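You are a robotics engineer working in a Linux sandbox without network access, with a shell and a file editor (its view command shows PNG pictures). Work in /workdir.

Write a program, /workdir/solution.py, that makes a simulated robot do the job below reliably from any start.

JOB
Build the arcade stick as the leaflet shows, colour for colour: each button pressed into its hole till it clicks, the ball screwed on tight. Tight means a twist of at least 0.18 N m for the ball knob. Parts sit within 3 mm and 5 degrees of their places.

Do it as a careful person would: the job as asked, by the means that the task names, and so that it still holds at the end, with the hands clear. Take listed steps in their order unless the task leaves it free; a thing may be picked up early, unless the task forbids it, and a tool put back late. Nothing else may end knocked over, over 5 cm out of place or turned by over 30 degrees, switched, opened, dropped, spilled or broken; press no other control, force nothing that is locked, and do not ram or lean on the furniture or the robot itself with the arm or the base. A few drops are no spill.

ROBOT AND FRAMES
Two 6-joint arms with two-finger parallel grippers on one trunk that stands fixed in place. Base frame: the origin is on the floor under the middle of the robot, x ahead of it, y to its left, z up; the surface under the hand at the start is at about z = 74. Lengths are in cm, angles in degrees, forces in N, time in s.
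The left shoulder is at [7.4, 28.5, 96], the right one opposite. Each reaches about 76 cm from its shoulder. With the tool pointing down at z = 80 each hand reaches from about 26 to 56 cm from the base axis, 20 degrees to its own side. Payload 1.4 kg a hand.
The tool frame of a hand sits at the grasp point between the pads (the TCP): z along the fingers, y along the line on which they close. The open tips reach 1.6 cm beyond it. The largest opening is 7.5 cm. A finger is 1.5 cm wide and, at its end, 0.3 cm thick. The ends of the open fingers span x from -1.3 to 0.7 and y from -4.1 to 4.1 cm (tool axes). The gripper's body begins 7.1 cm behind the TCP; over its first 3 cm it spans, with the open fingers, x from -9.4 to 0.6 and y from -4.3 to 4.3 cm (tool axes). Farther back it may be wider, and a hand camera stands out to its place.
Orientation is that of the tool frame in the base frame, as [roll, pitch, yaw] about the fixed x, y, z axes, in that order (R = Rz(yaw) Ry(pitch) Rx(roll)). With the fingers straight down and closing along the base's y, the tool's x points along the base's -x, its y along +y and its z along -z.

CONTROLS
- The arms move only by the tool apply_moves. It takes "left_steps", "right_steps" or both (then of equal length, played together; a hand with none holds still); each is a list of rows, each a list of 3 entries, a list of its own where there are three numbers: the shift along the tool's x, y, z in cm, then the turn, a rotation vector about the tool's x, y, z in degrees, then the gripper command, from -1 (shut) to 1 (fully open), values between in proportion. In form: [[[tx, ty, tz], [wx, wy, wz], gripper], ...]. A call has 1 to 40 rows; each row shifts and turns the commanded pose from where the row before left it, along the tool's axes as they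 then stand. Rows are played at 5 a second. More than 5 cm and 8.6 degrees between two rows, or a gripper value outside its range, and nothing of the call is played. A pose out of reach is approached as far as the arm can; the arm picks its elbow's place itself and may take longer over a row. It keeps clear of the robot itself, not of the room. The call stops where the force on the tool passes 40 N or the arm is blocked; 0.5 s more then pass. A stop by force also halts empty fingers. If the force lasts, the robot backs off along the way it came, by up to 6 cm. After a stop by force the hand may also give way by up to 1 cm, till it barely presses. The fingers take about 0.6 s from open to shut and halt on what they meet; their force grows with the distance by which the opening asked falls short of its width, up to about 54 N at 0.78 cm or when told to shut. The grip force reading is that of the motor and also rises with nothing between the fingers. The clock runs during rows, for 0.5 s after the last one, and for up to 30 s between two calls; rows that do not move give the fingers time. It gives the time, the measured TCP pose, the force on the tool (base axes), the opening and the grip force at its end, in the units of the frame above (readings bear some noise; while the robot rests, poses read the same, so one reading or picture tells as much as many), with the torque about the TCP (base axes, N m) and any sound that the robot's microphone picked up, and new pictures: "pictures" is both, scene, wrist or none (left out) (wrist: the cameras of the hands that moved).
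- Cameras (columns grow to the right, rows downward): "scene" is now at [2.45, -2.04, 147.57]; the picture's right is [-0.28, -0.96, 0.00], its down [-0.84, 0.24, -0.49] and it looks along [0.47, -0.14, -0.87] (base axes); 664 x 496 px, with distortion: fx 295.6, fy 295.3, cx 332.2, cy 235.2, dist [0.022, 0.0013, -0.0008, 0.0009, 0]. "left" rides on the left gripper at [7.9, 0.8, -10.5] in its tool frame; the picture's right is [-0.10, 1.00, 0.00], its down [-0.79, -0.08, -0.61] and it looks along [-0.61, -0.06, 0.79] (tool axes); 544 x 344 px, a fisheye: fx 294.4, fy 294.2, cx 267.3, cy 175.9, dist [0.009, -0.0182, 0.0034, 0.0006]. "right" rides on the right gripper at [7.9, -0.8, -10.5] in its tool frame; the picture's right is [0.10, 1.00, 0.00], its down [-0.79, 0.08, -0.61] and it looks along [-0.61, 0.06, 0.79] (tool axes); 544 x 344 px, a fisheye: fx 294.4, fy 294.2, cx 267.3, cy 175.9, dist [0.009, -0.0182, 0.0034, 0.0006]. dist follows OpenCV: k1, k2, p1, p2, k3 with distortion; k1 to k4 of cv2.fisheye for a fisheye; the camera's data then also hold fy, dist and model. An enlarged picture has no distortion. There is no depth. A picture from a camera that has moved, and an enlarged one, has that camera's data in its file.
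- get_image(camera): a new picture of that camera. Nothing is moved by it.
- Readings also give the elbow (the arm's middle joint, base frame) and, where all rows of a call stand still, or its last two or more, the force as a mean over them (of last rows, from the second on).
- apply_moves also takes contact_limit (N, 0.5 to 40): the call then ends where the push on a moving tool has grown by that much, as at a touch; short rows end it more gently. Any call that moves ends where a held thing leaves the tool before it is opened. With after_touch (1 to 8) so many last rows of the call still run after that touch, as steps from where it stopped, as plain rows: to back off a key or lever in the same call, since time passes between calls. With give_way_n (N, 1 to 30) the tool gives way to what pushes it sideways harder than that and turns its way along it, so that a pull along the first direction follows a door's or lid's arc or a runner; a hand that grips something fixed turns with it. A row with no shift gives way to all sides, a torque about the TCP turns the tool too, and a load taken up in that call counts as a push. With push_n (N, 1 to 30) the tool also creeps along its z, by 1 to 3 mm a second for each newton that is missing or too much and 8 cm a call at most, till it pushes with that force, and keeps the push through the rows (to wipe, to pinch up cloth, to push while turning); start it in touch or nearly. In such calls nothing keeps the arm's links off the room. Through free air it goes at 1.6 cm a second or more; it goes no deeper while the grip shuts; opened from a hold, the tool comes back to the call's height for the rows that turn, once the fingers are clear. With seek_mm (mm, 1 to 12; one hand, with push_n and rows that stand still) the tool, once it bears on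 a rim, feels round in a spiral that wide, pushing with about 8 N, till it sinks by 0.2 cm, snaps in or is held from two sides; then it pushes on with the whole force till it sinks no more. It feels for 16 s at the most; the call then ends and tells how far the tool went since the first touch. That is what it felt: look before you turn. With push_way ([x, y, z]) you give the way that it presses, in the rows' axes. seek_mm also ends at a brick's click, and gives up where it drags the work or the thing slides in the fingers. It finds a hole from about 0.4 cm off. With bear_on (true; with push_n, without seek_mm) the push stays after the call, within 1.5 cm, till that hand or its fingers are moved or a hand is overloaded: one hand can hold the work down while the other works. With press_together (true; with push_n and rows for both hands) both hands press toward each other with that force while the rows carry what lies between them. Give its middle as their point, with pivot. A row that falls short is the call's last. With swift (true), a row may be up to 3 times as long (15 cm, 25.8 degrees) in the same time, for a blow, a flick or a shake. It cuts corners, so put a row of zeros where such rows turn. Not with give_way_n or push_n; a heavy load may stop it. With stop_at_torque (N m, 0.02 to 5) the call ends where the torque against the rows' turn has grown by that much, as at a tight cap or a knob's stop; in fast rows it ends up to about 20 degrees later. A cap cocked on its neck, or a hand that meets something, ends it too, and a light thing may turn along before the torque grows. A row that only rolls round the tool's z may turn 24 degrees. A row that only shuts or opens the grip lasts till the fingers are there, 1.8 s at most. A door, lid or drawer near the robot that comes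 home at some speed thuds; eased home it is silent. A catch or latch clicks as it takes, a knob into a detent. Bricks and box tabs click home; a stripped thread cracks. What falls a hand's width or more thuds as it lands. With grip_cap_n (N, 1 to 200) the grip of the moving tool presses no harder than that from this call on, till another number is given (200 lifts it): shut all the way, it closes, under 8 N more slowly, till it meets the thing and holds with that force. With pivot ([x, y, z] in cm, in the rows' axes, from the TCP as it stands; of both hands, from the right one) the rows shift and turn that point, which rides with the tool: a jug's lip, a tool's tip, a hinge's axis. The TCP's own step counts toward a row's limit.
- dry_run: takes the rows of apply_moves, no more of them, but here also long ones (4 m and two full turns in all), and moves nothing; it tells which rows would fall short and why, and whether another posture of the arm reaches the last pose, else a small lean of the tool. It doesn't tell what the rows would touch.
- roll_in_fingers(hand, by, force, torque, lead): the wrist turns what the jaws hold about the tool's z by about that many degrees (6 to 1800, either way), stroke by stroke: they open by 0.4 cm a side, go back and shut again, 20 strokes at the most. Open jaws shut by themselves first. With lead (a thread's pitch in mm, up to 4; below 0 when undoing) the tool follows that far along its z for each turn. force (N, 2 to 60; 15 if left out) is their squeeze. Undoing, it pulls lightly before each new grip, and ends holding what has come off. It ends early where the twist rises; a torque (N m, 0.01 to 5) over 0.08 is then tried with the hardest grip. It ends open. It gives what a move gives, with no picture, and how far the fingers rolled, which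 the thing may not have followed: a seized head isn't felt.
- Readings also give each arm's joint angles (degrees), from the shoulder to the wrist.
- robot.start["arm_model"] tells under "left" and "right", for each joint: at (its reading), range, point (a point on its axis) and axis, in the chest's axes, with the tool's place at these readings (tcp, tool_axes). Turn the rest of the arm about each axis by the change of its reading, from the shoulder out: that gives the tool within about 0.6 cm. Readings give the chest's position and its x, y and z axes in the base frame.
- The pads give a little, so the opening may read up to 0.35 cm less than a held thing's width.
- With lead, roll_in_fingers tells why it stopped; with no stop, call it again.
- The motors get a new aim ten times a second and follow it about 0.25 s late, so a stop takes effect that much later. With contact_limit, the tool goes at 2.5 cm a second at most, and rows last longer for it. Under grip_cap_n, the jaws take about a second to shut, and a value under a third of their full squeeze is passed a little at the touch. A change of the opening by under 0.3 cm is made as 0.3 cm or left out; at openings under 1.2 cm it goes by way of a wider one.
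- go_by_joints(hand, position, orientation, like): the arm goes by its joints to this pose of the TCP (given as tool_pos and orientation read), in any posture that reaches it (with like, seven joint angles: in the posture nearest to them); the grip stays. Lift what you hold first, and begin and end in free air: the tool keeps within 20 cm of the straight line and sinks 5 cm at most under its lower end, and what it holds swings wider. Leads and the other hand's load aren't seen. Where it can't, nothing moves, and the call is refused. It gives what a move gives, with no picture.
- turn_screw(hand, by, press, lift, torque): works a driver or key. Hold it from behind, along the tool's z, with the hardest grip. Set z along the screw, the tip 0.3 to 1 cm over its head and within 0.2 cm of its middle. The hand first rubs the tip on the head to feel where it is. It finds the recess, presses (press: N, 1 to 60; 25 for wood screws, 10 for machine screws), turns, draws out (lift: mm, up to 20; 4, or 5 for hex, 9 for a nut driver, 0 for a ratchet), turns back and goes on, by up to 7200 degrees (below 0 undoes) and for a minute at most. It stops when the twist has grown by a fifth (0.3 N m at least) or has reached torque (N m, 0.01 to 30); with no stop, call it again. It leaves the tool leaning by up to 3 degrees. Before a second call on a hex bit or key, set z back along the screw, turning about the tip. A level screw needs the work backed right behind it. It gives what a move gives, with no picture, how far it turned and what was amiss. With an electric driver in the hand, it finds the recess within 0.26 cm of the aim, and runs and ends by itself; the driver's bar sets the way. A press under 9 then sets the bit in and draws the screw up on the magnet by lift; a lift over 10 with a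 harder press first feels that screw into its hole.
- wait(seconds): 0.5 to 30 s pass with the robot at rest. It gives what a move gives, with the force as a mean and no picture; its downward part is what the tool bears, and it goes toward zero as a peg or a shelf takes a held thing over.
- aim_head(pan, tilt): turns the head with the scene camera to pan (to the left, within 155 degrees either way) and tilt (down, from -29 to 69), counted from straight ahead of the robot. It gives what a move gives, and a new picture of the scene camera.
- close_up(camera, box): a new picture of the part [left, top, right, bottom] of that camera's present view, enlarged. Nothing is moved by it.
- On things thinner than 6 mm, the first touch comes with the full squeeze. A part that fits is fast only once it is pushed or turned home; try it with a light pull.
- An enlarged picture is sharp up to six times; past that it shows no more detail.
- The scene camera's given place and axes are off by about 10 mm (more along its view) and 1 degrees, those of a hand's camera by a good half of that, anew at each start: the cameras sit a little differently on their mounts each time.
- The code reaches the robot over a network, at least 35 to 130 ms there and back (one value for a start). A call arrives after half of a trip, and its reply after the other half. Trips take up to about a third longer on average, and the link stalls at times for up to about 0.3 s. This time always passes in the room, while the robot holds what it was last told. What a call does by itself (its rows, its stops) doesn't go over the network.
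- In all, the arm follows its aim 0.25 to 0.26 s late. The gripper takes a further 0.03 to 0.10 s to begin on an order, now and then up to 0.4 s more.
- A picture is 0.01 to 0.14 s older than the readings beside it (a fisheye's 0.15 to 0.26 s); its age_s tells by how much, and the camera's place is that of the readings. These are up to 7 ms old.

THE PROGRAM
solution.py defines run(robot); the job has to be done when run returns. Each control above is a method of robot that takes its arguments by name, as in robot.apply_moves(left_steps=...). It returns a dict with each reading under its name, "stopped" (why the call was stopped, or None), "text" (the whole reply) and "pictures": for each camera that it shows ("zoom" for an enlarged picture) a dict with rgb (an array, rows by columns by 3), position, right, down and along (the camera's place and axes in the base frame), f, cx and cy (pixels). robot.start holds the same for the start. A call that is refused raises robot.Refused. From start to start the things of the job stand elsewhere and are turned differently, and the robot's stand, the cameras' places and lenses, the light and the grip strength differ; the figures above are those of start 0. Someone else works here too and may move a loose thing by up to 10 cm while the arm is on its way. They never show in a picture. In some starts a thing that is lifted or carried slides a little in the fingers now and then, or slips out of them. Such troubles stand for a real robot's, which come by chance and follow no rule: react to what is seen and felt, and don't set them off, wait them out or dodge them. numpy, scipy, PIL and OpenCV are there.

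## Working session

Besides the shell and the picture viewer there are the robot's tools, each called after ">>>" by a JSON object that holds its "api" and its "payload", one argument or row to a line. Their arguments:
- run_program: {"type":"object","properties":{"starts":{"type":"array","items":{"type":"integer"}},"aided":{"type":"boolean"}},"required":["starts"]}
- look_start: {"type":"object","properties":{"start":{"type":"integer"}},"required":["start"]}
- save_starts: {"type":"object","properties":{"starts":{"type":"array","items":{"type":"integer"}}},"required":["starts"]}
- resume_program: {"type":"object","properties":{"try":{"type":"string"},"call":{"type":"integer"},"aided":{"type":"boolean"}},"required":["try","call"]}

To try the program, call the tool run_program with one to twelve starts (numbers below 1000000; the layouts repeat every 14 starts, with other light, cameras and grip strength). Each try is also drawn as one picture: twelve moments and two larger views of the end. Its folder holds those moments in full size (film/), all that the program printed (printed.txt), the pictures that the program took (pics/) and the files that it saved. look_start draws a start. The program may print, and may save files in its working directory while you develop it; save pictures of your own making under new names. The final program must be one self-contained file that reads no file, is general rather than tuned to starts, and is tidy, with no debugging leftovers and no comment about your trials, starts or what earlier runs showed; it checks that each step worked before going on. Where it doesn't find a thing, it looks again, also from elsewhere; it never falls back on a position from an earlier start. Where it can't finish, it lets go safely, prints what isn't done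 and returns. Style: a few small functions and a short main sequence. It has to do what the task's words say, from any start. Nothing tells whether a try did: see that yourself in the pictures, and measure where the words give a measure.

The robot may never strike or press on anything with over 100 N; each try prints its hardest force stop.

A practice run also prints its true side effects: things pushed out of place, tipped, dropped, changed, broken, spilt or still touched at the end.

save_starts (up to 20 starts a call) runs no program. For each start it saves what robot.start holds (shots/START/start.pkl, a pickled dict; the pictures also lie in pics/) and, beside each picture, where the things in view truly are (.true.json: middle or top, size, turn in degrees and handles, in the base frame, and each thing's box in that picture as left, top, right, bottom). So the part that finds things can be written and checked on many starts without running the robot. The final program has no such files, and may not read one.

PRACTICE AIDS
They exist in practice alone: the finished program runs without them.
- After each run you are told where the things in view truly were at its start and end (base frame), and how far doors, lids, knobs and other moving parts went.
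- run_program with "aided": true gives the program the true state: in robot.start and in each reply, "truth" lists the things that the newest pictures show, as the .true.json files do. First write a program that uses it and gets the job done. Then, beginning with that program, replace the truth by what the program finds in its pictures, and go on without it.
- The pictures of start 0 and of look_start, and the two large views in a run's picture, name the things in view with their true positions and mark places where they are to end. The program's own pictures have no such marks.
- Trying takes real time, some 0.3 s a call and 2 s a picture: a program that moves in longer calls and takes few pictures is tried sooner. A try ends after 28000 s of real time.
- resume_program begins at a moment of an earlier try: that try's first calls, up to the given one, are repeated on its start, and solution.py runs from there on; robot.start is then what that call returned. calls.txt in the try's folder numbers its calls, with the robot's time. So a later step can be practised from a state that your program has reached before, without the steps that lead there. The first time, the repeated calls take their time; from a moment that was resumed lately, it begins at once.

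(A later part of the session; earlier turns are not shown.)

```bash
cd /workdir/dev; cat m6_plan.py m7_hand.py
```

```text
# ---------------------------------------------------------------- planning

# Per part: the height at which it is held, and how far beyond the TCP that is.
HOLDS = {BUTTON: (2.1, 0.9), SLEEVE: (1.4, 1.2), WASHER: (0.1, 1.15), BALL: (BALL_CENTRE, 0.6)}
# Per part, the height of its foot: where it meets its seat, where it is let go and where it ends.
LEVELS = {BUTTON: (0.0, -0.8, -2.0), SLEEVE: (3.5, 1.2, -0.1), WASHER: (3.5, 1.2, 0.0), BALL: (3.5, 3.1, 2.5)}
SHORTFALLS = {BUTTON: 0.15, SLEEVE: 0.7, WASHER: 0.8, BALL: 0.2}  # how much higher it may be let go if it sticks
PUSHES = {BUTTON: 5.0, SLEEVE: 3.0, WASHER: 2.5, BALL: 2.5}  # N, the most that is used to get it there
PICK_ROOM, SEAT_ROOM = 1.7, 0.6  # by how much the fingers open wider than a part
LEANS = np.arange(-180, 180, 4)
SPINS = pose(R=turn(np.outer(np.arange(-180, 180, 7.5), UP)))
DICE = np.random.default_rng(0)
SIGHT_LINE = np.vstack([np.linspace((7.9, 0.8 * y, -10.5), (2.6, 1.2 * y, -3.3), 5) for y in (-1, 1)])
FIXTURES = [(*STICK[:2], 0.5, 3.5), (-6.8, 18, 0.8, BOARD_Z + 0.9), (-6.8, -18, 0.8, BOARD_Z + 0.9)]
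STOPOVERS = ([(-6.3, y) for y in (-10, -5, 0, 5, 10)] + [(-13.3, y) for y in range(-24, 25, 6)]
             + [(x, y) for x in (-20, -26, -32) for y in range(-24, 25, 6)])


def clearance(points, posts):
    """How far these points are from table, board, case, leaflet and posts (x, y, radius, top)."""
    def box(middle, half, top):
        gaps = np.concatenate([abs(points[..., :2] - middle) - half, points[..., 2:] - top], -1)
        return np.linalg.norm(np.maximum(gaps, 0), axis=-1) + np.minimum(gaps.max(-1), 0)

    x, y, z = np.moveaxis(points, -1, 0)
    gaps = [z - TABLE_Z, 20 - x, box(0, CASE_HALF, 0), box(BOARD_MIDDLE, BOARD_HALF, BOARD_Z)]
    return np.min(gaps + [np.maximum(np.hypot(x - a, y - b) - radius, z - top) for a, b, radius, top in posts], 0)


def awkwardness(arm, tools, width, posts):
    """How poor each of these poses of the tool is for this arm; infinite where it can't be used."""
    q = arm.joints(tools)
    slack = np.minimum(arm.leeway(q), arm.leeway(arm.joints(shifted(tools, 4 * UP))) + 1)
    usable = (slack > 0.1) & (tools[..., 2, 2] < 0.1)
    tools, q = tools[usable], q[usable]
    points = apply(forward(q), hand_points(width))
    x, _, z = np.moveaxis(points + arm.shoulder[:3, 3], -1, 0)
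    gap = np.min([clearance(apply(tools, np.vstack([hand_points(width), SIGHT_LINE])), posts).min(-1),
                  np.maximum(x - TRUNK_FRONT, z - TRUNK_TOP).min(-1),
                  np.linalg.norm(points[..., :2], axis=-1).min(-1) - SHOULDER_ROOM], 0)
    costs = np.full(slack.shape, np.inf)
    costs[usable] = (np.where(gap > -0.15, 0.4 / np.maximum(gap, 0.012), np.inf) + 5 / np.maximum(slack[usable] - 3, 0.15)
                     + (q[:, 4] / 70) ** 2 + (q[:, 5] / 110) ** 2 + 1 + tools[:, 2, 2])
    return costs


def best_spin(arm, T, hold, width, posts):
    """The pose T of a turned part, spun about its axis as suits the hand that has it in this hold."""
    costs = awkwardness(arm, T @ SPINS @ inv(hold), width, posts)
    if np.isinf(costs.min()):
        raise Trouble(f"the {arm.side} hand has no room there")
    return T @ SPINS[costs.argmin()]


def free_spots(posts):
    """Where a part may be put down for a new grip, the roomiest first."""
    spots = [np.array([x, y, floor_z(np.array([x, y]))]) for x, y in STOPOVERS]
    room = [min(np.hypot(spot[0] - x, spot[1] - y) - radius for x, y, radius, _ in posts) for spot in spots]
    return [spots[k] for k in np.argsort(room)[::-1] if room[k] > (2.2 if spots[k][2] == 0 else 3.5)]


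def first_leg(arms, part, seat, stops, posts, whim):
    """The easiest way of a part to its seat, with new grips at these stops where they help.

    Gives its cost and, for its first leg, the arm, the part's pose in the tool's frame,
    its pose at the start and that at the stop, which is None for the seat.
    """
    shape, starts = part.shape, part.likenesses
    height, depth = HOLDS[shape]
    holds = [inv(tool_pose(UP * height, 0, lean, depth)) for lean in LEANS]
    grasps = SPINS @ np.linalg.inv(holds)[:, None]
    places = [shifted(pose(seat), UP * LEVELS[shape][1]), *stops, *starts]
    rooms = [SEAT_ROOM] + [PICK_ROOM] * (len(places) - 1)
    costs = np.array([[awkwardness(arm, T @ grasps, 2 * shape.radius + room, posts).min(1)
                       for T, room in zip(places, rooms)] for arm in arms])
    flatness = np.maximum(abs(LEANS) - 28, 0) / 7 if shape is WASHER else np.maximum(abs(LEANS - 8) - 32, 0) / 10
    costs[:, 0] += np.where(flatness < 2.7, flatness ** 2, np.inf)  # the more it leans, the less the camera sees
    legs = 4 + costs[:, :, None] + costs[:, None, :-len(starts)]  # by arm, from, to, lean
    if shape is BALL:  # only when it has stood on its flat is its bore surely upright
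        legs[:, np.array(places)[:, 2, 2] < 0.99, 0] = np.inf
    to_go = np.r_[0, np.full(len(stops), np.inf)]
    for _ in range(3):
        to_go = np.minimum(to_go, (legs.min((0, 3))[:-len(starts)] + to_go).min(1))
    totals = legs[:, -len(starts):] + to_go[:, None] + DICE.uniform(0, whim, (len(arms), 1, 1, len(LEANS)))
    totals[:, :, 0] += 5 * whim
    arm, start, stop, lean = np.unravel_index(totals.argmin(), totals.shape)
    return totals.min(), arms[arm], holds[lean], starts[start], places[stop] if stop else None


def plan(arms, parts, seat, posts, whim):
    """The first leg for the part that is easiest to bring; `whim` favours other ways, above all a new grip."""
    shape, spots = parts[0].shape, free_spots(posts)
    standing = [shape.resting(spot) for spot in spots if shape is not WASHER]
    lying = [shape.resting(spot, a) for spot in spots[:8] for a in range(0, 360, 45) if shape.lying and spot[2] < 0]
    if shape is BALL:
        lying = [rolled(spot + UP * BALL.radius, tilt, a)
                 for spot in spots[:6] for tilt in (60, 120) for a in range(0, 360, 60) if spot[2] < 0]
    for stops, enough in (([], 13), (standing, 26), (standing + lying, np.inf)):
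        ways = [first_leg(arms, part, seat, stops, apart_from(part, posts), whim) + (part,) for part in parts]
        cost, *leg = min(ways, key=lambda way: way[0])
        if cost < enough:
            return leg
    raise Trouble(f"no hand can bring the {parts[0]} to its place")


def apart_from(part, posts):
    return [post for post in posts if np.linalg.norm(post[:2] - part.middle[:2]) > 1.4]


# ---------------------------------------------------------------- using a hand's camera

def calibrate(arm):
    """Learns from pictures of the panel where the hand's camera truly is."""
    toward = heading_of(-arm.base[:3, 3])
    for swing, lean, distance in ((0, 25, 30), (-35, 25, 26), (0, 15, 42), (35, 25, 26), (30, 45, 20),
                                  (0, 45, 17), (-30, 45, 20), (0, 40, 42)):
        T = tool_pose(np.zeros(3), toward + swing, lean)
        sight = turn(UP * (toward + swing)) @ turn([0, 70 - lean, 0])[:, 0]
        poses = [shifted(T, -d * sight - (T @ arm.mount)[:3, 3]) for d in range(distance, 60)]
        reachable = [q for q in arm.joints(np.array(poses)) if arm.leeway(q) > 6]
        if reachable:
            arm.play(reachable[:1])
            view = arm.look(np.zeros(3), 32 if distance < 40 else 22)
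            swing_to_panel(view, 5.25 if arm.sightings else 12)
            if fit_panel(view) > 300:
                arm.learn(view)
    if len(arm.sightings) < 3:
        raise Trouble(f"the {arm.side} hand's camera did not find the case")


def find_fingers(arm):
    """Learns where the fingertips are in the camera's view, with the table behind them."""
    for heading in (0, 20, -20):
        arm.play([backward(tool_pose(np.array([26.0, 0, -4]), heading, 0))])
        gap = np.eye(4)
        for width, span, depths in ((0, 2.0, np.arange(-1, 1.1, 0.5)), (6, 0.3, np.arange(-2.5, 2.5, 0.1))):
            arm.set_grip(width)
            view, tips = arm.look(apply(arm.tool @ gap, UP * 1.2), 18), Fingertips(arm.width)
            fits = [fit_part(view, tips, T, (0.2, 0.2, 0.2, 0.3, 0.3, 0.3))
                    for T in search(view, tips, [arm.tool @ gap], span, depths)[:5]]
            T, share = max(fits, key=lambda fit: fit[1])
            gap = inv(arm.tool) @ T
        if share > 0.82:
            arm.mount = inv(gap) @ arm.mount
            return
    raise Trouble(f"the {arm.side} fingertips were not seen")


def find_panel(arm, point):
    """Corrects the arm's pose by the panel's marks about a point; tells whether they were found."""
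    view = arm.look(point, 32)
    believed = view.T
    slide_to_panel(view, 1.2)
    found = fit_panel(view, (0.4, 1.0), (8, 5, 3, 2.5)) > 45 and np.linalg.norm(to_vector(view.T @ inv(believed))[3:]) < 2.5
    if found:
        arm.offset = view.T @ inv(believed) @ arm.offset
    return found


def find_part(arm, part, span):
    """Corrects the arm's pose by the sight of a part."""
    view = arm.look(part.middle, 17)
    doubt = (0.4, 0.4, 0.4) + ((0.01, 0.01, 0.01) if part.shape is BALL else (0.5, 0.5, 8))
    T = see(view, part.shape, part.colour, [part.T], span, np.linspace(-span, span, 7) * 0.8, doubt)
    if T is None:
        raise Trouble(f"the {part} is not where it was")
    arm.offset = part.T @ inv(T) @ arm.offset


def find_hold(arm, part):
    """Measures how the part sits in the fingers; tells whether that is about as was thought."""
    shape = part.shape
    view = arm.look(apply(arm.tool @ arm.hold, UP * shape.height / 2), 14)
    view.jaws, pinch = (arm.tool, arm.width), pose(UP * HOLDS[shape][1])
    tilts = itertools.product((0, -8, 8, -16, 16) if shape is not BALL else (0,), (0, -7, 7) if shape is WASHER else (0,))
    turns = [turn([0, pitch, 0]) @ turn(roll * np.cross([0, 1, 0], arm.hold[:3, 2])) for pitch, roll in tilts]
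    guesses = arm.tool @ pinch @ pose(R=np.array(turns)) @ inv(pinch) @ arm.hold
    T = see(view, shape, part.colour, guesses, 0.7, np.linspace(-0.6, 0.6, 5), (0.4,) * 3 + (0.1 if shape is BALL else 4,) * 3)
    if T is None or (abs(apply(inv(arm.tool @ pinch) @ T, UP * HOLDS[shape][0])) > (1.0, 0.3, 1.0)).any():
        raise Trouble(f"the {part} is not properly in the fingers")
    change, arm.hold = to_vector(inv(arm.tool @ arm.hold) @ T), inv(arm.tool) @ T
    return np.linalg.norm(change[:3]) < 0.7 and np.linalg.norm(change[3:]) < 6


# ---------------------------------------------------------------- handling parts

def pick(arm, part, hold, posts):
    """Takes a part so that it has this pose in the tool's frame."""
    width = 2 * part.shape.radius
    part.T = best_spin(arm, part.T, hold, width + PICK_ROOM, posts)
    grasp = part.T @ inv(hold)
    arm.set_grip(width + PICK_ROOM)
    arm.travel(shifted(grasp, 4 * UP))
    find_part(arm, part, 1.5)
    if part.shape is WASHER:  # its last stretch goes by feel: where it lies flat, the fingertips meet the ground
        grasp = shifted(grasp, 0.9 * UP)
    arm.move(shifted(grasp, 0.5 * UP))
    arm.settle(grasp, 0.25)
    find_part(arm, part, 0.5)
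    arm.settle(grasp, (0.2, 0.2, 0.15))
    arm.hold = hold
    if part.shape is WASHER and feel_down(arm, part.T[:3, 3], 1.5, 0) > 0.15:
        arm.play([arm.sent + wind_up(arm.q, -2 * UP)])
    hold = inv(arm.tool) @ part.T
    arm.set_grip(0, grip_cap_n=25)
    if abs(arm.width + 0.15 - width) > 0.3:
        arm.set_grip(width + PICK_ROOM)
        raise Trouble(f"the fingers missed the {part}")
    arm.hold = shifted(hold, (0, -apply(hold, UP * HOLDS[part.shape][0])[1], 0))


def feel_down(arm, goal, push, widest):
    """Lowers the held part's foot to a goal; tells by how much it fell short.

    Where the part catches, the hand bears straight down with up to `push` and then stirs, up to `widest`.
    """
    aim, slack, error = arm.sent, arm.sent - arm.q, goal - (arm.tool @ arm.hold)[:3, 3]
    lead = load = radius = 0.0
    for _ in range(60):
        down = np.clip(0.6 - lead, 0, max(0.25, -lead))
        aim = arm.nudged(aim, np.r_[np.clip(0.7 * error[:2], -0.2, 0.2) * (error[2] < -0.35), -down])
        stirs = [arm.nudged(aim, radius * level(a)) - aim for a in range(0, 720, 60) if radius] + [np.zeros(6)]
        arm.play(aim + wind_up(arm.q, -load * UP) + stirs + FRICTION * np.sign(stirs))
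        before, error = error, goal - (arm.tool @ arm.hold)[:3, 3]
        lead += down - (error[2] - before[2])
        if lead < 0.55:
            load, radius = max(load - 0.5, 0), 0.0
        elif load < push:
            load += 0.5
        else:
            radius += 0.04
        if error[2] > -0.1 or radius > widest:
            break
    arm.play([arm.q + slack])
    return -error[2] if np.hypot(*error[:2]) < 0.6 else np.inf


def release(arm, width):
    arm.set_grip(width)
    arm.hold = None
    arm.move(shifted(arm.tool, 3 * UP))


def put_down(arm, part, T):
    """Sets the held part down at a pose, by feel."""
    arm.travel(shifted(T @ inv(arm.hold), 1.5 * UP))
    arm.settle(shifted(T @ inv(arm.hold), UP), 0.3)
    feel_down(arm, T[:3, 3] - 1.5 * UP, 1.5, 0)
    release(arm, 2 * part.shape.radius + PICK_ROOM)


def line_up(arm, part, seat, posts):
    """Brings the held part just over its seat; gives the pose to lower it to, or None if it slid meanwhile."""
    (mouth, deep, _), width = LEVELS[part.shape], 2 * part.shape.radius + SEAT_ROOM
    T = best_spin(arm, pose(seat + UP * deep), arm.hold, width, posts)

    def held_as_planned():
        return find_hold(arm, part) and np.isfinite(awkwardness(arm, T[None] @ inv(arm.hold), width, posts)[0])

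    hover = max(mouth + 2 - deep, 3.5 - (T @ inv(arm.hold) @ arm.mount)[2, 3])
    arm.travel(shifted(T @ inv(arm.hold), UP * hover))
    if not find_panel(arm, seat + UP * mouth):
        raise Trouble("the case is not where it was")
    if not held_as_planned():
        return None
    over = shifted(T @ inv(arm.hold), UP * (mouth + 0.8 - deep))
    arm.move(shifted(over, 0.3 * UP))
    arm.settle(over, (0.15, 0.15, 0.3))
    if arm.camera[2, 3] > 2.5:
        find_panel(arm, seat + UP * mouth)
    if not held_as_planned():
        return None
    arm.settle(shifted(T @ inv(arm.hold), UP * (mouth + 0.8 - deep)), (0.2, 0.2, 0.4))
    return T


def insert(arm, part, seat, posts):
    """Puts the held part into its hole or onto the shaft."""
    for _ in range(4):
        T = line_up(arm, part, seat, posts)
        if T is not None and feel_down(arm, T[:3, 3], PUSHES[part.shape], 0.3) < SHORTFALLS[part.shape]:
            release(arm, 2 * part.shape.radius + SEAT_ROOM)
            return
    raise Trouble(f"the {part} would not go in")


def press(arms, hole, posts):
    """Presses a button with the shut fingers, harder and harder till it clicks."""
    tip = pose((-0.45, 0, -1.6))
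    tools = np.array([tool_pose(hole + UP, a, lean) @ tip for a in range(-90, 90, 5) for lean in range(0, 70, 2)])
    costs = np.array([awkwardness(arm, tools, 0, posts) + 4 * tools[:, 2, 2] for arm in arms])
    if np.isinf(costs.min()):
        raise Trouble("no hand can press the button")
    arm, T = arms[costs.min(1).argmin()], tools[costs.min(0).argmin()]
    arm.set_grip(0, grip_cap_n=200)
    arm.travel(shifted(T, UP * max(1.5, 3.5 - (T @ arm.mount)[2, 3])))
    if not find_panel(arm, hole):
        raise Trouble("the case is not where it was")
    arm.move(shifted(T, 0.4 * UP))
    arm.settle(shifted(T, 0.2 * UP), (0.2, 0.2, 0.3))
    q = arm.joints(T) + arm.sent - arm.q
    resting = q + wind_up(q, -5 * UP)
    arm.play([resting] * 2, pace=2)
    for force in range(15, 28, 3):
        arm.play([q + wind_up(q, -force * UP), resting], pace=4.9)
        if "snap" in arm.sounds:
            break
    arm.play([q], pace=2)


LIGHT_GRIP, FIRM_GRIP, HARD_GRIP = 25, 36, 52  # N; the pads slip on the ball before the thread can come to harm
DRAG, TIGHT = 0.15, 0.35  # N m, as read: the most that a free ball takes, the least that a tight one does


def widest_stroke(arms, posts):
    """The arm and the tool's poses for the longest clockwise turn of the ball."""
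    strokes = []
    for arm, lean in itertools.product(arms, range(24, 57, 4)):
        tools = np.array([tool_pose(STICK + UP * 4.1, a, lean, HOLDS[BALL][1]) for a in range(120, -121, -5)])
        usable = np.flatnonzero(awkwardness(arm, tools, 4.8, posts) < 4.5)
        for run in np.split(usable, np.flatnonzero(np.diff(usable) > 1) + 1):
            spare = max(len(run) - 19, 0) // 2
            strokes.append((min(len(run), 19) - lean / 8, arm, tools[run[spare:spare + 19]]))
    _, arm, tools = max(strokes, key=lambda stroke: stroke[0])
    if len(tools) < 3:
        raise Trouble("no hand can turn the ball")
    return arm, tools


def twist(arm, tools, grip):
    """Grips the ball, turns it through these poses and lets go; gives the torque that it took at the end."""
    slack = arm.sent - arm.q
    try:
        arm.set_grip(0, grip_cap_n=grip)
        if abs(arm.width - 3.3) > 0.3:
            raise Trouble("the fingers missed the ball")
        arm.play(arm.joints(shifted(tools, -0.5 * UP)) + slack)
        loaded = arm.twist
    finally:
        arm.set_grip(4.8)
    return loaded - arm.twist


def screw(arms, ball, posts):
    """Turns the ball in long strokes while it is free, and in short, firm ones till it is tight."""
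    arm, tools = widest_stroke(arms, posts)
    tools = shifted(tools, ball.middle + UP * (HOLDS[BALL][0] - BALL.height / 2 - 4.1) - STICK)
    arm.set_grip(4.8)
    arm.travel(shifted(tools[0], 3 * UP))
    find_part(arm, ball, 1.2)
    arm.move(tools[0])
    free, tight, grip = False, 0, FIRM_GRIP
    for count in range(12 * 72 // (len(tools) - 1)):
        arm.settle(tools[0], 0.25)
        if count % 4 == 0 or not free:
            find_part(arm, ball, 0.5)
            arm.settle(tools[0], 0.25)
        stroke = tools if free else tools[:7]
        torque = twist(arm, stroke[1:], LIGHT_GRIP if free else grip)
        if free or torque < DRAG:
            free, tight = torque < DRAG, 0
        elif torque < TIGHT:  # the pads slipped too soon
            grip = min(grip + 4, HARD_GRIP)
        else:
            tight += 1
        if tight == 2:
            return
        arm.move(*stroke[::-1])
    raise Trouble("the ball did not get tight")
```

```bash
cd /workdir/dev; cat m1_geom.py m2_view.py m3_arm.py
```

```text
"""Builds the arcade stick that the leaflet shows.

All places are in the case's frame: the origin is the middle of its top panel,
x points to its back, y to its left, z up. Lengths are in cm, angles in degrees.
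"""
import functools
import itertools

import cv2
import numpy as np
from scipy.optimize import least_squares
from scipy.spatial.transform import Rotation

UP = np.array([0.0, 0.0, 1.0])


class Trouble(Exception):
    """A step did not work out."""


# ---------------------------------------------------------------- geometry

def pose(p=(0, 0, 0), R=np.eye(3)):
    T = np.zeros(np.broadcast_shapes(np.shape(p)[:-1], np.shape(R)[:-2]) + (4, 4))
    T[..., :3, :3], T[..., :3, 3], T[..., 3, 3] = R, p, 1
    return T


def inv(T):
    return pose(-T[:3, :3].T @ T[:3, 3], T[:3, :3].T)


def apply(T, points):
    """The points, moved by a pose or by each of a list of poses."""
    return np.asarray(points, float) @ T[..., :3, :3].swapaxes(-1, -2) + (T[:3, 3] if T.ndim == 2 else T[:, None, :3, 3])


def turn(vector):
    return Rotation.from_rotvec(np.reshape(vector, (-1, 3)), degrees=True).as_matrix().reshape(np.shape(vector) + (3,))


def to_pose(x):
    """The pose for a shift and a rotation vector."""
    return pose(x[:3], turn(x[3:]))


def to_vector(T):
    return np.r_[T[:3, 3], Rotation.from_matrix(T[:3, :3]).as_rotvec(degrees=True)]


def shifted(T, shift):
    return pose(shift) @ T


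def unit(v):
    v = np.asarray(v, float)
    return v / (np.linalg.norm(v, axis=-1, keepdims=True) + 1e-12)


def level(heading):
    """The level unit vector with this heading."""
    return np.array([np.cos(np.radians(heading)), np.sin(np.radians(heading)), 0.0])


def heading_of(v):
    return np.degrees(np.arctan2(v[1], v[0]))


def angle(a, b):
    return np.degrees(np.arccos(np.clip(unit(a) @ unit(b), -1, 1)))


def tool_pose(point, heading, lean, depth=0.0):
    """Fingers closing level and leaning toward the heading, the point `depth` beyond the TCP."""
    R = turn(UP * heading) @ turn([0, -lean, 0]) @ np.diag([-1.0, 1.0, -1.0])
    return pose(point - depth * R[:, 2], R)


def soft(r):
    """Residuals reshaped so that far-off ones count for little."""
    return np.sign(r) * np.sqrt(np.log1p(r * r))


# ---------------------------------------------------------------- pictures

def camera_pose(picture):
    axes = np.array([picture[k] for k in ("right", "down", "along")]).T
    return pose(picture["position"], Rotation.from_matrix(axes).as_matrix())


class View:
    """An enlarged picture. `T` is the camera's place in the case's frame."""

    def __init__(self, picture):
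        self.rgb = picture["rgb"].astype(np.float32)
        self.f, self.centre = picture["f"], np.array([picture["cx"], picture["cy"]])
        self.size = np.array(self.rgb.shape[1::-1])
        self.T = camera_pose(picture)
        self.jaws = None  # the tool's pose and opening, if it holds something

    def flatten(self, local):
        return local[..., :2] / np.maximum(local[..., 2:], 0.5) * self.f + self.centre

    def pixel(self, points, T=None):
        return self.flatten(apply(inv(self.T if T is None else T), points))

    def rays(self, uv):
        uv = np.asarray(uv, float)
        return np.concatenate([(uv - self.centre) / self.f, np.ones(uv.shape[:-1] + (1,))], -1)

    def on_plane(self, uv, z):
        d = self.rays(uv) @ self.T[:3, :3].T
        return self.T[:3, 3] + d * (z - self.T[2, 3]) / np.minimum(d[..., 2:], -1e-6)

    def inside(self, uv, margin=2):
        return ((uv > margin) & (uv < self.size - 1 - margin)).all(-1)

    def shows(self, points):
        """Which of these points lie neither in the case nor against a finger."""
        shown = (points[:, 2] > -0.15) | (abs(points[:, :2]) > CASE_HALF).any(1)
        if self.jaws:
            x, y, z = apply(inv(self.jaws[0]), points).T
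            shown &= (abs(y) < self.jaws[1] / 2 - 0.1) | (x > 0.9) | (z > 1.9)
        return shown


def sample(image, uv):
    """The image's values at these pixels."""
    flat = uv.reshape(-1, 2).astype(np.float32)
    grid = np.resize(flat, (len(flat) // 1000 + 1, 1000, 2))
    values = cv2.remap(image, grid, None, cv2.INTER_LINEAR, borderMode=cv2.BORDER_REPLICATE)
    return values.reshape((-1,) + image.shape[2:])[:len(flat)].reshape(uv.shape[:-1] + image.shape[2:])


def blur(image, sigma):
    return cv2.GaussianBlur(image, (0, 0), sigma)


def white_balance(rgb):
    """The gains that take a camera's colour cast out, judged by a whole picture of it."""
    pixels = np.float32(rgb[::4, ::4]).reshape(-1, 3)
    pixels = pixels[(pixels.min(1) > 20) & (pixels.max(1) < 245)]
    grey = np.median(pixels / pixels.mean(1, keepdims=True), 0)
    return grey.max() / grey


def enlarge(robot, camera, lens, local, half_angle):
    """A close-up about a point given in the camera's axes. `lens` is a whole picture of that camera."""
    height, width = lens["rgb"].shape[:2]
    spread = np.arctan2(np.hypot(*local[:2]), local[2])
    radius = spread if lens["model"] == "fisheye" else np.tan(spread)
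    middle = unit(local[:2]) * radius * lens["f"] + [lens["cx"], lens["cy"]]
    half = np.radians(half_angle) * lens["f"] * np.array([1, 1 if lens["model"] == "fisheye" else 0.75])
    half = np.minimum(half, [width / 2, height / 2])
    middle = np.clip(middle, half, [width, height] - half)
    box = [int(v) for v in np.r_[middle - half, middle + half]]
    view = View(robot.close_up(camera=camera, box=box)["pictures"]["zoom"])
    view.rgb *= white_balance(lens["rgb"])
    return view


# ---------------------------------------------------------------- the case

HOLES = np.array([(1.6, 0.8, 0), (2.8, -2.85, 0), (2.8, -6.5, 0), (2.0, -10.15, 0),
                  (-2.3, 1.4, 0), (-1.1, -2.25, 0), (-1.1, -5.9, 0), (-1.9, -9.55, 0)])
STICK = np.array([0.0, 7.8, 0.0])
CASE_HALF = np.array([9.0, 13.5])
STRIPES = ((-5.42, (255, 150, 90)), (-5.96, (255, 235, 90)), (-6.5, (100, 215, 205)))
HOLE_RING, STICK_RING = 1.75, 3.17
TABLE_Z, BOARD_Z = -6.0, -5.1


def panel_colours(points, filled=0):
    """What the top panel looks like at these points, and which of them lie on it, off the filled holes."""
    x, y = points[..., 0], points[..., 1]
    colours = np.empty(x.shape + (3,), np.float32)
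    colours[:] = (85, 90, 120)
    for middle, colour in STRIPES:
        colours[abs(x - middle) < 0.18] = colour
    colours[abs(y) > 12.3] = (130, 95, 75)
    holes = np.array([np.hypot(x - a, y - b) for a, b, _ in HOLES])
    hole, stick = holes.min(0), np.hypot(x - STICK[0], y - STICK[1])
    colours[hole < 1.5], colours[stick < 1.1] = 10, 60
    colours[(abs(hole - HOLE_RING) < 0.06) | (abs(stick - STICK_RING) < 0.06)] = 235
    return colours, (abs(x) < CASE_HALF[0]) & (abs(y) < CASE_HALF[1]) & (holes[:filled] > 2.4).all(0)


def panel_marks():
    """Points on the white rings (kind 0) and the yellow stripe (kind 1), with their normals."""
    marks = []
    for middle, radius, count in [(h, HOLE_RING, 48) for h in HOLES] + [(STICK, STICK_RING, 80)]:
        for a in np.arange(count) * 360 / count:
            marks.append((middle + radius * level(a), level(a), 0))
    marks += [((STRIPES[1][0], y, 0), level(0), 1) for y in np.arange(-12, 12, 0.2)]
    return tuple(np.array(column) for column in zip(*marks))


MARKS = panel_marks()


def swing_to_panel(view, span, filled=0):
    """Turns the view's camera, by up to `span`, to where the panel's colours match best."""
    grid = np.stack(np.meshgrid(np.arange(0, view.size[0], 2.0), np.arange(0, view.size[1], 2.0)), -1)
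    colours, mask = panel_colours(view.on_plane(grid, 0), filled)
    sigma = view.f * np.radians(0.6)
    cover = blur(mask.astype(np.float32), sigma / 2)
    colours = blur(colours * mask[..., None], sigma / 2) / np.maximum(cover, 1e-3)[..., None]
    chosen = np.random.default_rng(0).permutation(np.flatnonzero(cover > 0.8))[:1000]
    if len(chosen) < 50:
        return
    rays, colours = view.rays(grid).reshape(-1, 3)[chosen], colours.reshape(-1, 3)[chosen]
    steps = np.arange(-span, span + 0.1, 0.75)
    turns = turn(list(itertools.product(steps, steps, (-5, -2.5, 0, 2.5, 5) if span > 6 else (0,))))
    uv = view.flatten(rays @ turns.transpose(0, 2, 1))
    seen = view.inside(uv).astype(np.float32)[..., None]
    count = seen.sum(1, keepdims=True) + 1
    a, b = ((c - (c * seen).sum(1, keepdims=True) / count) * seen
            for c in (sample(blur(view.rgb, sigma), uv), colours))
    match = (a * b).sum((1, 2)) / np.sqrt((a * a).sum((1, 2)) * (b * b).sum((1, 2)) + 1)
    view.T = view.T @ pose(R=turns[np.argmax(match * np.sqrt(count.ravel()))].T)


def mark_maps(view):
    """How white and how yellow each pixel is."""
    red, green, blue = np.moveaxis(view.rgb, 2, 0)
    return blur(np.dstack([view.rgb.min(2), np.minimum(red, green) - blue]), 0.8)


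def slide_to_panel(view, span):
    """Shifts the view's camera, by up to `span`, to where most marks lie on bright lines."""
    maps = mark_maps(view)
    lines = np.dstack([cv2.morphologyEx(maps[..., k], cv2.MORPH_TOPHAT, np.ones((size, size)))
                       for k, size in enumerate((7, 25))])
    lines = blur(np.clip(lines - 8, 0, 25), 1.5)
    points, _, kinds = (column[::3] for column in MARKS)
    shifts = np.array(list(itertools.product(np.arange(-span, span + 0.01, 0.12), repeat=3)))
    uv = view.pixel(points - shifts[:, None])
    score = (sample(lines, uv)[:, np.arange(len(kinds)), kinds] * view.inside(uv)).sum(1)
    view.T = shifted(view.T, shifts[score.argmax()])


def find_marks(view, maps, T, reach):
    """Looks across each mark, `reach` pixels either way, for its bright line."""
    points, normals, kinds = MARKS
    each = np.arange(len(points))
    uv = view.pixel(points, T)
    across = unit((view.pixel(points + 0.02 * np.cross(normals, UP), T) - uv)[:, ::-1] * [1, -1])
    scale = abs(((view.pixel(points + 0.02 * normals, T) - uv) * across).sum(1)) / 0.02
    side = (np.maximum(scale * np.where(kinds, 0.27, 0.13), 2.0)[:, None] * across)[:, None]
    steps = np.linspace(-1, 1, 29)
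    line = uv[:, None] + reach * steps[:, None] * across[:, None]
    middle, left, right = (sample(maps, line + s)[each, :, kinds] for s in (0, -side, side))
    ridge = middle - np.maximum(left, right)
    best = (ridge * (1 - 0.4 * steps ** 2)).argmax(1)
    found = line[each, best]
    profile = sample(maps, found[:, None] + 1.15 * steps[:, None] * side)[each, :, kinds]
    floor = 0.65 * profile[:, [0, -1]].max(1) + 0.35 * profile.max(1)
    weight = np.maximum(profile - floor[:, None], 0) + 1e-6
    found = found + 1.15 * (weight @ steps / weight.sum(1))[:, None] * side[:, 0]
    good = (ridge[each, best] > 12) & (best % 28 > 0) & view.inside(uv, 4) & (apply(inv(T), points)[:, 2] > 1.5)
    return points[good], found[good], across[good]


def fit_panel(view, doubt=(1.0, 3.0), reaches=(14, 9, 5, 3, 2.5)):
    """Moves the view's camera till the panel's marks fit; tells how many of them do."""
    maps, x = mark_maps(view), np.zeros(6)
    for reach in reaches:
        points, found, across = find_marks(view, maps, view.T @ to_pose(x), reach)
        if len(points) < 20:
            return 0

        def misses(x):
            return ((view.pixel(points, view.T @ to_pose(x)) - found) * across).sum(1)

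        x = least_squares(lambda x: np.r_[soft(misses(x) / (0.08 * reach + 0.1)), x / np.repeat(doubt, 3)],
                          x, max_nfev=12).x
    fitting = int((abs(misses(x)) < 0.7).sum())
    view.T = view.T @ to_pose(x)
    return fitting


# ---------------------------------------------------------------- arms

JOINT_AXES = np.array([(0, 0, 1), (0, 1, 0), (0, 1, 0), (0, 1, 0), (1, 0, 0), (0, 0, -1.0)])
JOINT_POINTS = np.array([(0, 0, 0), (2, 0, 0), (2, 0, 26.4), (26.5, 0, 32.4), (26.5, 0, 25), (26.5, 0, 25.0)])
JOINT_ZERO = np.array([0, 0, 90, 90, 0, 0.0])
JOINT_LOW = np.array([-123, -63, 33, -86, -83, -116.0])
JOINT_HIGH = np.array([123, 115, 171, 86, 83, 116.0])
FLANGE = pose((22.1, 0, 8.37), np.diag([-1.0, 1.0, -1.0]))
UPPER_ARM, FOREARM, ELBOW_BEND = 26.4, np.hypot(24.5, 6), np.arctan2(6, 24.5)
BACKLASH = np.array([0.15, 0, 0, 0, 0.09, 0.04])
FRICTION = np.array([0.23, 0.3, 0.25, 0.18, 0.24, 0.16])  # by how much an aim leads before its joint moves
STIFFNESS = np.array([80, 80, 80, 10, 10, 10.0])
MODEL_DOUBT = np.r_[1, 1, 1, 5, 3, 4, [2.5] * 3, [0.7] * 3, [0.4] * 3, [0.5] * 3]
TRUNK_FRONT, TRUNK_TOP, SHOULDER_ROOM = 18.5, 87.0, 9.5  # in the base frame, with a margin
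OPEN = 7.5


def forward(q):
    """The tool's pose, from the shoulder, for these joint angles."""
    R = turn(JOINT_AXES * (q - JOINT_ZERO)[..., None])
    joints = pose(JOINT_POINTS - (R @ JOINT_POINTS[..., None])[..., 0], R)
    return functools.reduce(np.matmul, np.moveaxis(joints, -3, 0)) @ FLANGE


def backward(T, least_elbow=20.0):
    """The joint angles for poses of the tool; the arm is stretched where they lie too far."""
    def dot(a, b):
        return (a * b).sum(-1)

    x, y, z, p = np.moveaxis(T[..., :3, :], -1, 0)
    wrist = p - 4.4 * x - 16.63 * z
    out = unit(wrist * [1, 1, 0])
    normal = np.cross(UP, out)
    down = unit(z - dot(z, normal)[..., None] * normal)
    r, h = dot(wrist - 7.4 * down, out) - 2, (wrist - 7.4 * down) @ UP
    cosine = (r * r + h * h - UPPER_ARM ** 2 - FOREARM ** 2) / (2 * UPPER_ARM * FOREARM)
    bend = np.arccos(np.clip(cosine, -1, np.cos(np.radians(least_elbow) - ELBOW_BEND)))
    shoulder = np.arctan2(r, h) - np.arctan2(FOREARM * np.sin(bend), UPPER_ARM + FOREARM * np.cos(bend))
    elbow = bend + ELBOW_BEND
    pitch = np.pi - shoulder - elbow - np.arctan2(dot(down, out), down @ -UP)
    unrolled = np.cross(normal, down)
    return np.degrees(np.stack([np.arctan2(out[..., 1], out[..., 0]), shoulder, elbow, pitch,
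                                np.arcsin(np.clip(dot(z, normal), -1, 1)),
                                np.arctan2(dot(unrolled, -y), dot(unrolled, x))], -1))


def wind_up(q, force, torque=(0, 0, 0)):
    """By how much the joints' aims must lead them to exert this force and torque at the TCP."""
    T = forward(q)
    motions = [to_vector(inv(T) @ forward(q + 0.1 * step)) for step in np.eye(6)] / np.radians(0.1)
    load = np.r_[np.array(force) @ T[:3, :3] / 100, np.radians(np.array(torque) @ T[:3, :3])]
    return np.degrees(motions @ load / STIFFNESS)


def subdivided(path, pace):
    """A path of joint angles in steps that are short enough for a row."""
    dense = [path[0]]
    for q in path[1:]:
        step = to_vector(inv(forward(dense[-1])) @ forward(q))
        count = max(np.linalg.norm(step[:3]), np.linalg.norm(step[3:]) / 1.7, abs(q - dense[-1]).max() / 2.4) / pace
        dense += list(np.linspace(dense[-1], q, int(count) + 2)[1:])
    return dense


def hand_points(width):
    """Points on the hand, in the tool's frame: its camera, its body and its fingers."""
    points = [(x, y, z) for x, z in ((7.1, -11.1), (8.7, -9.9), (9.9, -11.4), (8.4, -12.7)) for y in (-1.8, 0, 1.8)]
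    points += [(x, y, z) for x, z in ((-9.8, -5.5), (-6.5, -5.5), (-2.7, -7.1), (0.6, -7.1)) for y in (-4.3, -1.5, 1.5, 4.3)]
    for z, far, thick in ((1.6, -0.6, 0.3), (0.5, -1.3, 0.45), (-1.2, -2.4, 0.7), (-3, -4, 1.5), (-5, -6, 2.2)):
        points += [(x, side * (width / 2 + y), z) for x in (far, 0, 0.6) for y in (0, thick) for side in (-1, 1)]
    return np.array(points)


class Arm:
    """One arm, with a model of how its true pose differs from its readings."""

    def __init__(self, robot, side):
        self.robot, self.side = robot, side
        self.shoulder = pose((6, 30 if side == "left" else -30, 96))
        self.lens = robot.start["pictures"][side]
        self.q, self.sounds = np.zeros(6), ""
        self.read(robot.start)
        self.sent, self.aim = self.q, forward(self.q)  # the command, as joint angles and as the rows add up
        self.grip, self.swaying, self.aim_known = 1.0, False, True
        self.hold = None  # the pose of what it holds, in the tool's frame
        self.stated_mount = inv(self.shoulder @ self.reading) @ camera_pose(self.lens)
        self.mount = self.stated_mount
        self.base, self.errors, self.sightings = np.eye(4), np.zeros(18), []
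        self.offset = np.eye(4)  # what the latest picture showed to be amiss in the model

    def read(self, reply):
        self.reply = reply
        R = Rotation.from_euler("xyz", reply[self.side + "_orientation"], degrees=True).as_matrix()
        self.reading = inv(self.shoulder) @ pose(reply[self.side + "_tool_pos"], R)
        motors = backward(self.reading)
        self.q = np.clip(self.q, motors - BACKLASH, motors + BACKLASH)
        self.width, self.borne = reply[self.side + "_gripper_width"], reply[self.side + "_force"][2]
        self.twist = reply[self.side + "_wrist_torque"][2]
        self.sounds += str(reply.get("heard", ""))

    def camera_at(self, q, errors):
        """Errors: joint offsets, the shoulder's place, the camera's place on the hand."""
        return self.base @ to_pose(errors[6:12]) @ forward(q + errors[:6]) @ self.stated_mount @ to_pose(errors[12:])

    @property
    def camera(self):
        return self.offset @ self.camera_at(self.q, self.errors)

    @property
    def tool(self):
        return self.tool_at(self.q)

    def tool_at(self, q):
        return self.offset @ self.camera_at(q, self.errors) @ inv(self.mount)

    @property
    def lowest(self):
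        """The joints' lower limits. The more the wrist is off, the sooner a straight elbow lets the hand stray."""
        return np.maximum(JOINT_LOW, np.where(np.arange(6) == 2, 14 + 5.4 * abs(self.errors[3]), -180))

    def leeway(self, q):
        """How far the joints are from their limits."""
        return np.minimum(q - self.lowest, JOINT_HIGH - q).min(-1)

    def joints(self, T):
        """The joint readings that put the fingers at these poses."""
        before = inv(self.offset @ self.base @ to_pose(self.errors[6:12]))
        after = self.mount @ inv(self.stated_mount @ to_pose(self.errors[12:]))
        return backward(before @ T @ after, self.lowest[2] + self.errors[2]) - self.errors[:6]

    def learn(self, view):
        """Takes in where a view truly was and refits the model."""
        self.sightings.append((self.q, view.T))

        def misses(x):
            gaps = [to_vector(inv(T) @ self.camera_at(q, x * MODEL_DOUBT)) for q, T in self.sightings]
            return np.r_[np.ravel(np.array(gaps) / np.repeat([0.08, 0.15], 3)), x]

        self.errors = least_squares(misses, self.errors / MODEL_DOUBT, max_nfev=15).x * MODEL_DOUBT

    def look(self, point, half_angle):
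        self.rest()
        view = enlarge(self.robot, self.side, self.lens, apply(inv(self.camera), point), half_angle)
        view.T = self.camera
        return view

    def row(self, q):
        """The row that takes the aim to these joint angles, in the hundredths that the robot counts in."""
        step = to_vector(inv(self.aim) @ forward(q)).round(2) * (abs(q - self.sent).max() > 1e-6)
        self.sent, self.aim, self.q = q, self.aim @ to_pose(step), np.clip(self.q, q - 1.0, q + 1.0)
        return [step[:3].tolist(), step[3:].tolist(), self.grip]

    def play(self, path, pace=3.0, **options):
        """Sends the joints' aims through these angles."""
        path = subdivided([self.sent, *path], pace)[1:]
        for first in range(0, len(path), 40):
            rows = [self.row(q) for q in path[first:first + 40]]
            self.read(self.robot.apply_moves(**{self.side + "_steps": rows}, **options))
            self.swaying = True
            if self.reply["stopped"] or "out of reach" in self.reply["text"]:
                why = self.reply["stopped"] or "out of reach"
                self.read(self.robot.wait(seconds=1))
                self.sent, self.aim, self.aim_known = self.q, forward(self.q), False
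                raise Trouble(f"the {self.side} arm was stopped ({why})")

    def move(self, *poses):
        """Moves the fingers through these poses in straight lines."""
        start, path = self.tool, []
        for T in poses:
            shift, spin = T[:3, 3] - start[:3, 3], to_vector(inv(start) @ T)[3:]
            count = int(max(np.linalg.norm(shift) / 2.5, np.linalg.norm(spin) / 4.5)) + 1
            path += [shifted(start, shift * k) @ pose(R=turn(spin * k)) for k in np.arange(1, count + 1) / count]
            start = T
        self.play(np.clip(self.joints(np.array(path)), self.lowest, JOINT_HIGH))

    def raised(self, T):
        """The pose, lifted as far as the hand and its load need to pass over everything."""
        points = apply(T, hand_points(5.0))
        from_case = np.linalg.norm(np.maximum(abs(points[:, :2]) - CASE_HALF, 0), axis=1)
        x, _, z = apply(self.shoulder @ forward(self.joints(T)), hand_points(5.0)).T
        lifts = np.r_[0, np.clip(10 - from_case, 1, 7.5) - points[:, 2], TRUNK_TOP + 2 - z - 3 * np.maximum(x - TRUNK_FRONT - 1, 0)]
        return shifted(T, UP * lifts.max())

    def travel(self, T):
        """Moves the fingers up, across and down to a pose."""
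        first, last = self.joints(np.array([self.raised(self.tool), self.raised(T)]))
        across = np.linspace(first, last, int(abs(last - first).max() / 5) + 2)
        self.move(*[self.raised(self.tool_at(q)) for q in across], T)

    def nudged(self, q, shift):
        """The joint angles that shift the fingers from where these angles put them."""
        return backward(shifted(forward(q), shift @ self.base[:3, :3]))

    def settle(self, T, tolerance):
        """Corrects, in free air, what the joints' friction has left of the way to a pose."""
        for _ in range(14):
            error = T[:3, 3] - self.tool[:3, 3]
            if (abs(error) < tolerance).all():
                return
            self.play([self.nudged(self.sent, np.clip(0.8 * error, -0.3, 0.3))])
        if (abs(error) - tolerance).max() > 0.3:
            raise Trouble(f"the {self.side} hand did not get to its place")

    def rest(self):
        """Lets the arm come to rest if it has moved since it last did."""
        if self.swaying:
            self.play([self.sent] * 2)
        self.swaying = False

    @property
    def parking(self):
        """Joint angles that keep the arm out of the head's view."""
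        return backward(tool_pose(np.array([19.0, 14 if self.side == "left" else -14, 4]), 0, 0))

    def park(self):
        self.offset = np.eye(4)
        if abs(self.sent - self.parking).max() > 1:
            self.travel(self.tool_at(self.parking))
        if not self.aim_known:
            T = self.shoulder @ forward(self.parking)
            orientation = Rotation.from_matrix(T[:3, :3]).as_euler("xyz", degrees=True)
            try:
                self.read(self.robot.go_by_joints(hand=self.side, position=T[:3, 3].tolist(),
                                                  orientation=orientation.tolist()))
            except self.robot.Refused as refusal:
                raise Trouble(f"the {self.side} arm could not be parked ({refusal})") from refusal
            self.sent, self.aim, self.aim_known = self.parking, forward(self.parking), True

    def set_grip(self, width, **options):
        self.grip = float(np.clip(2 * width / OPEN - 1, -1, 1))
        self.play([self.sent], **options)
```

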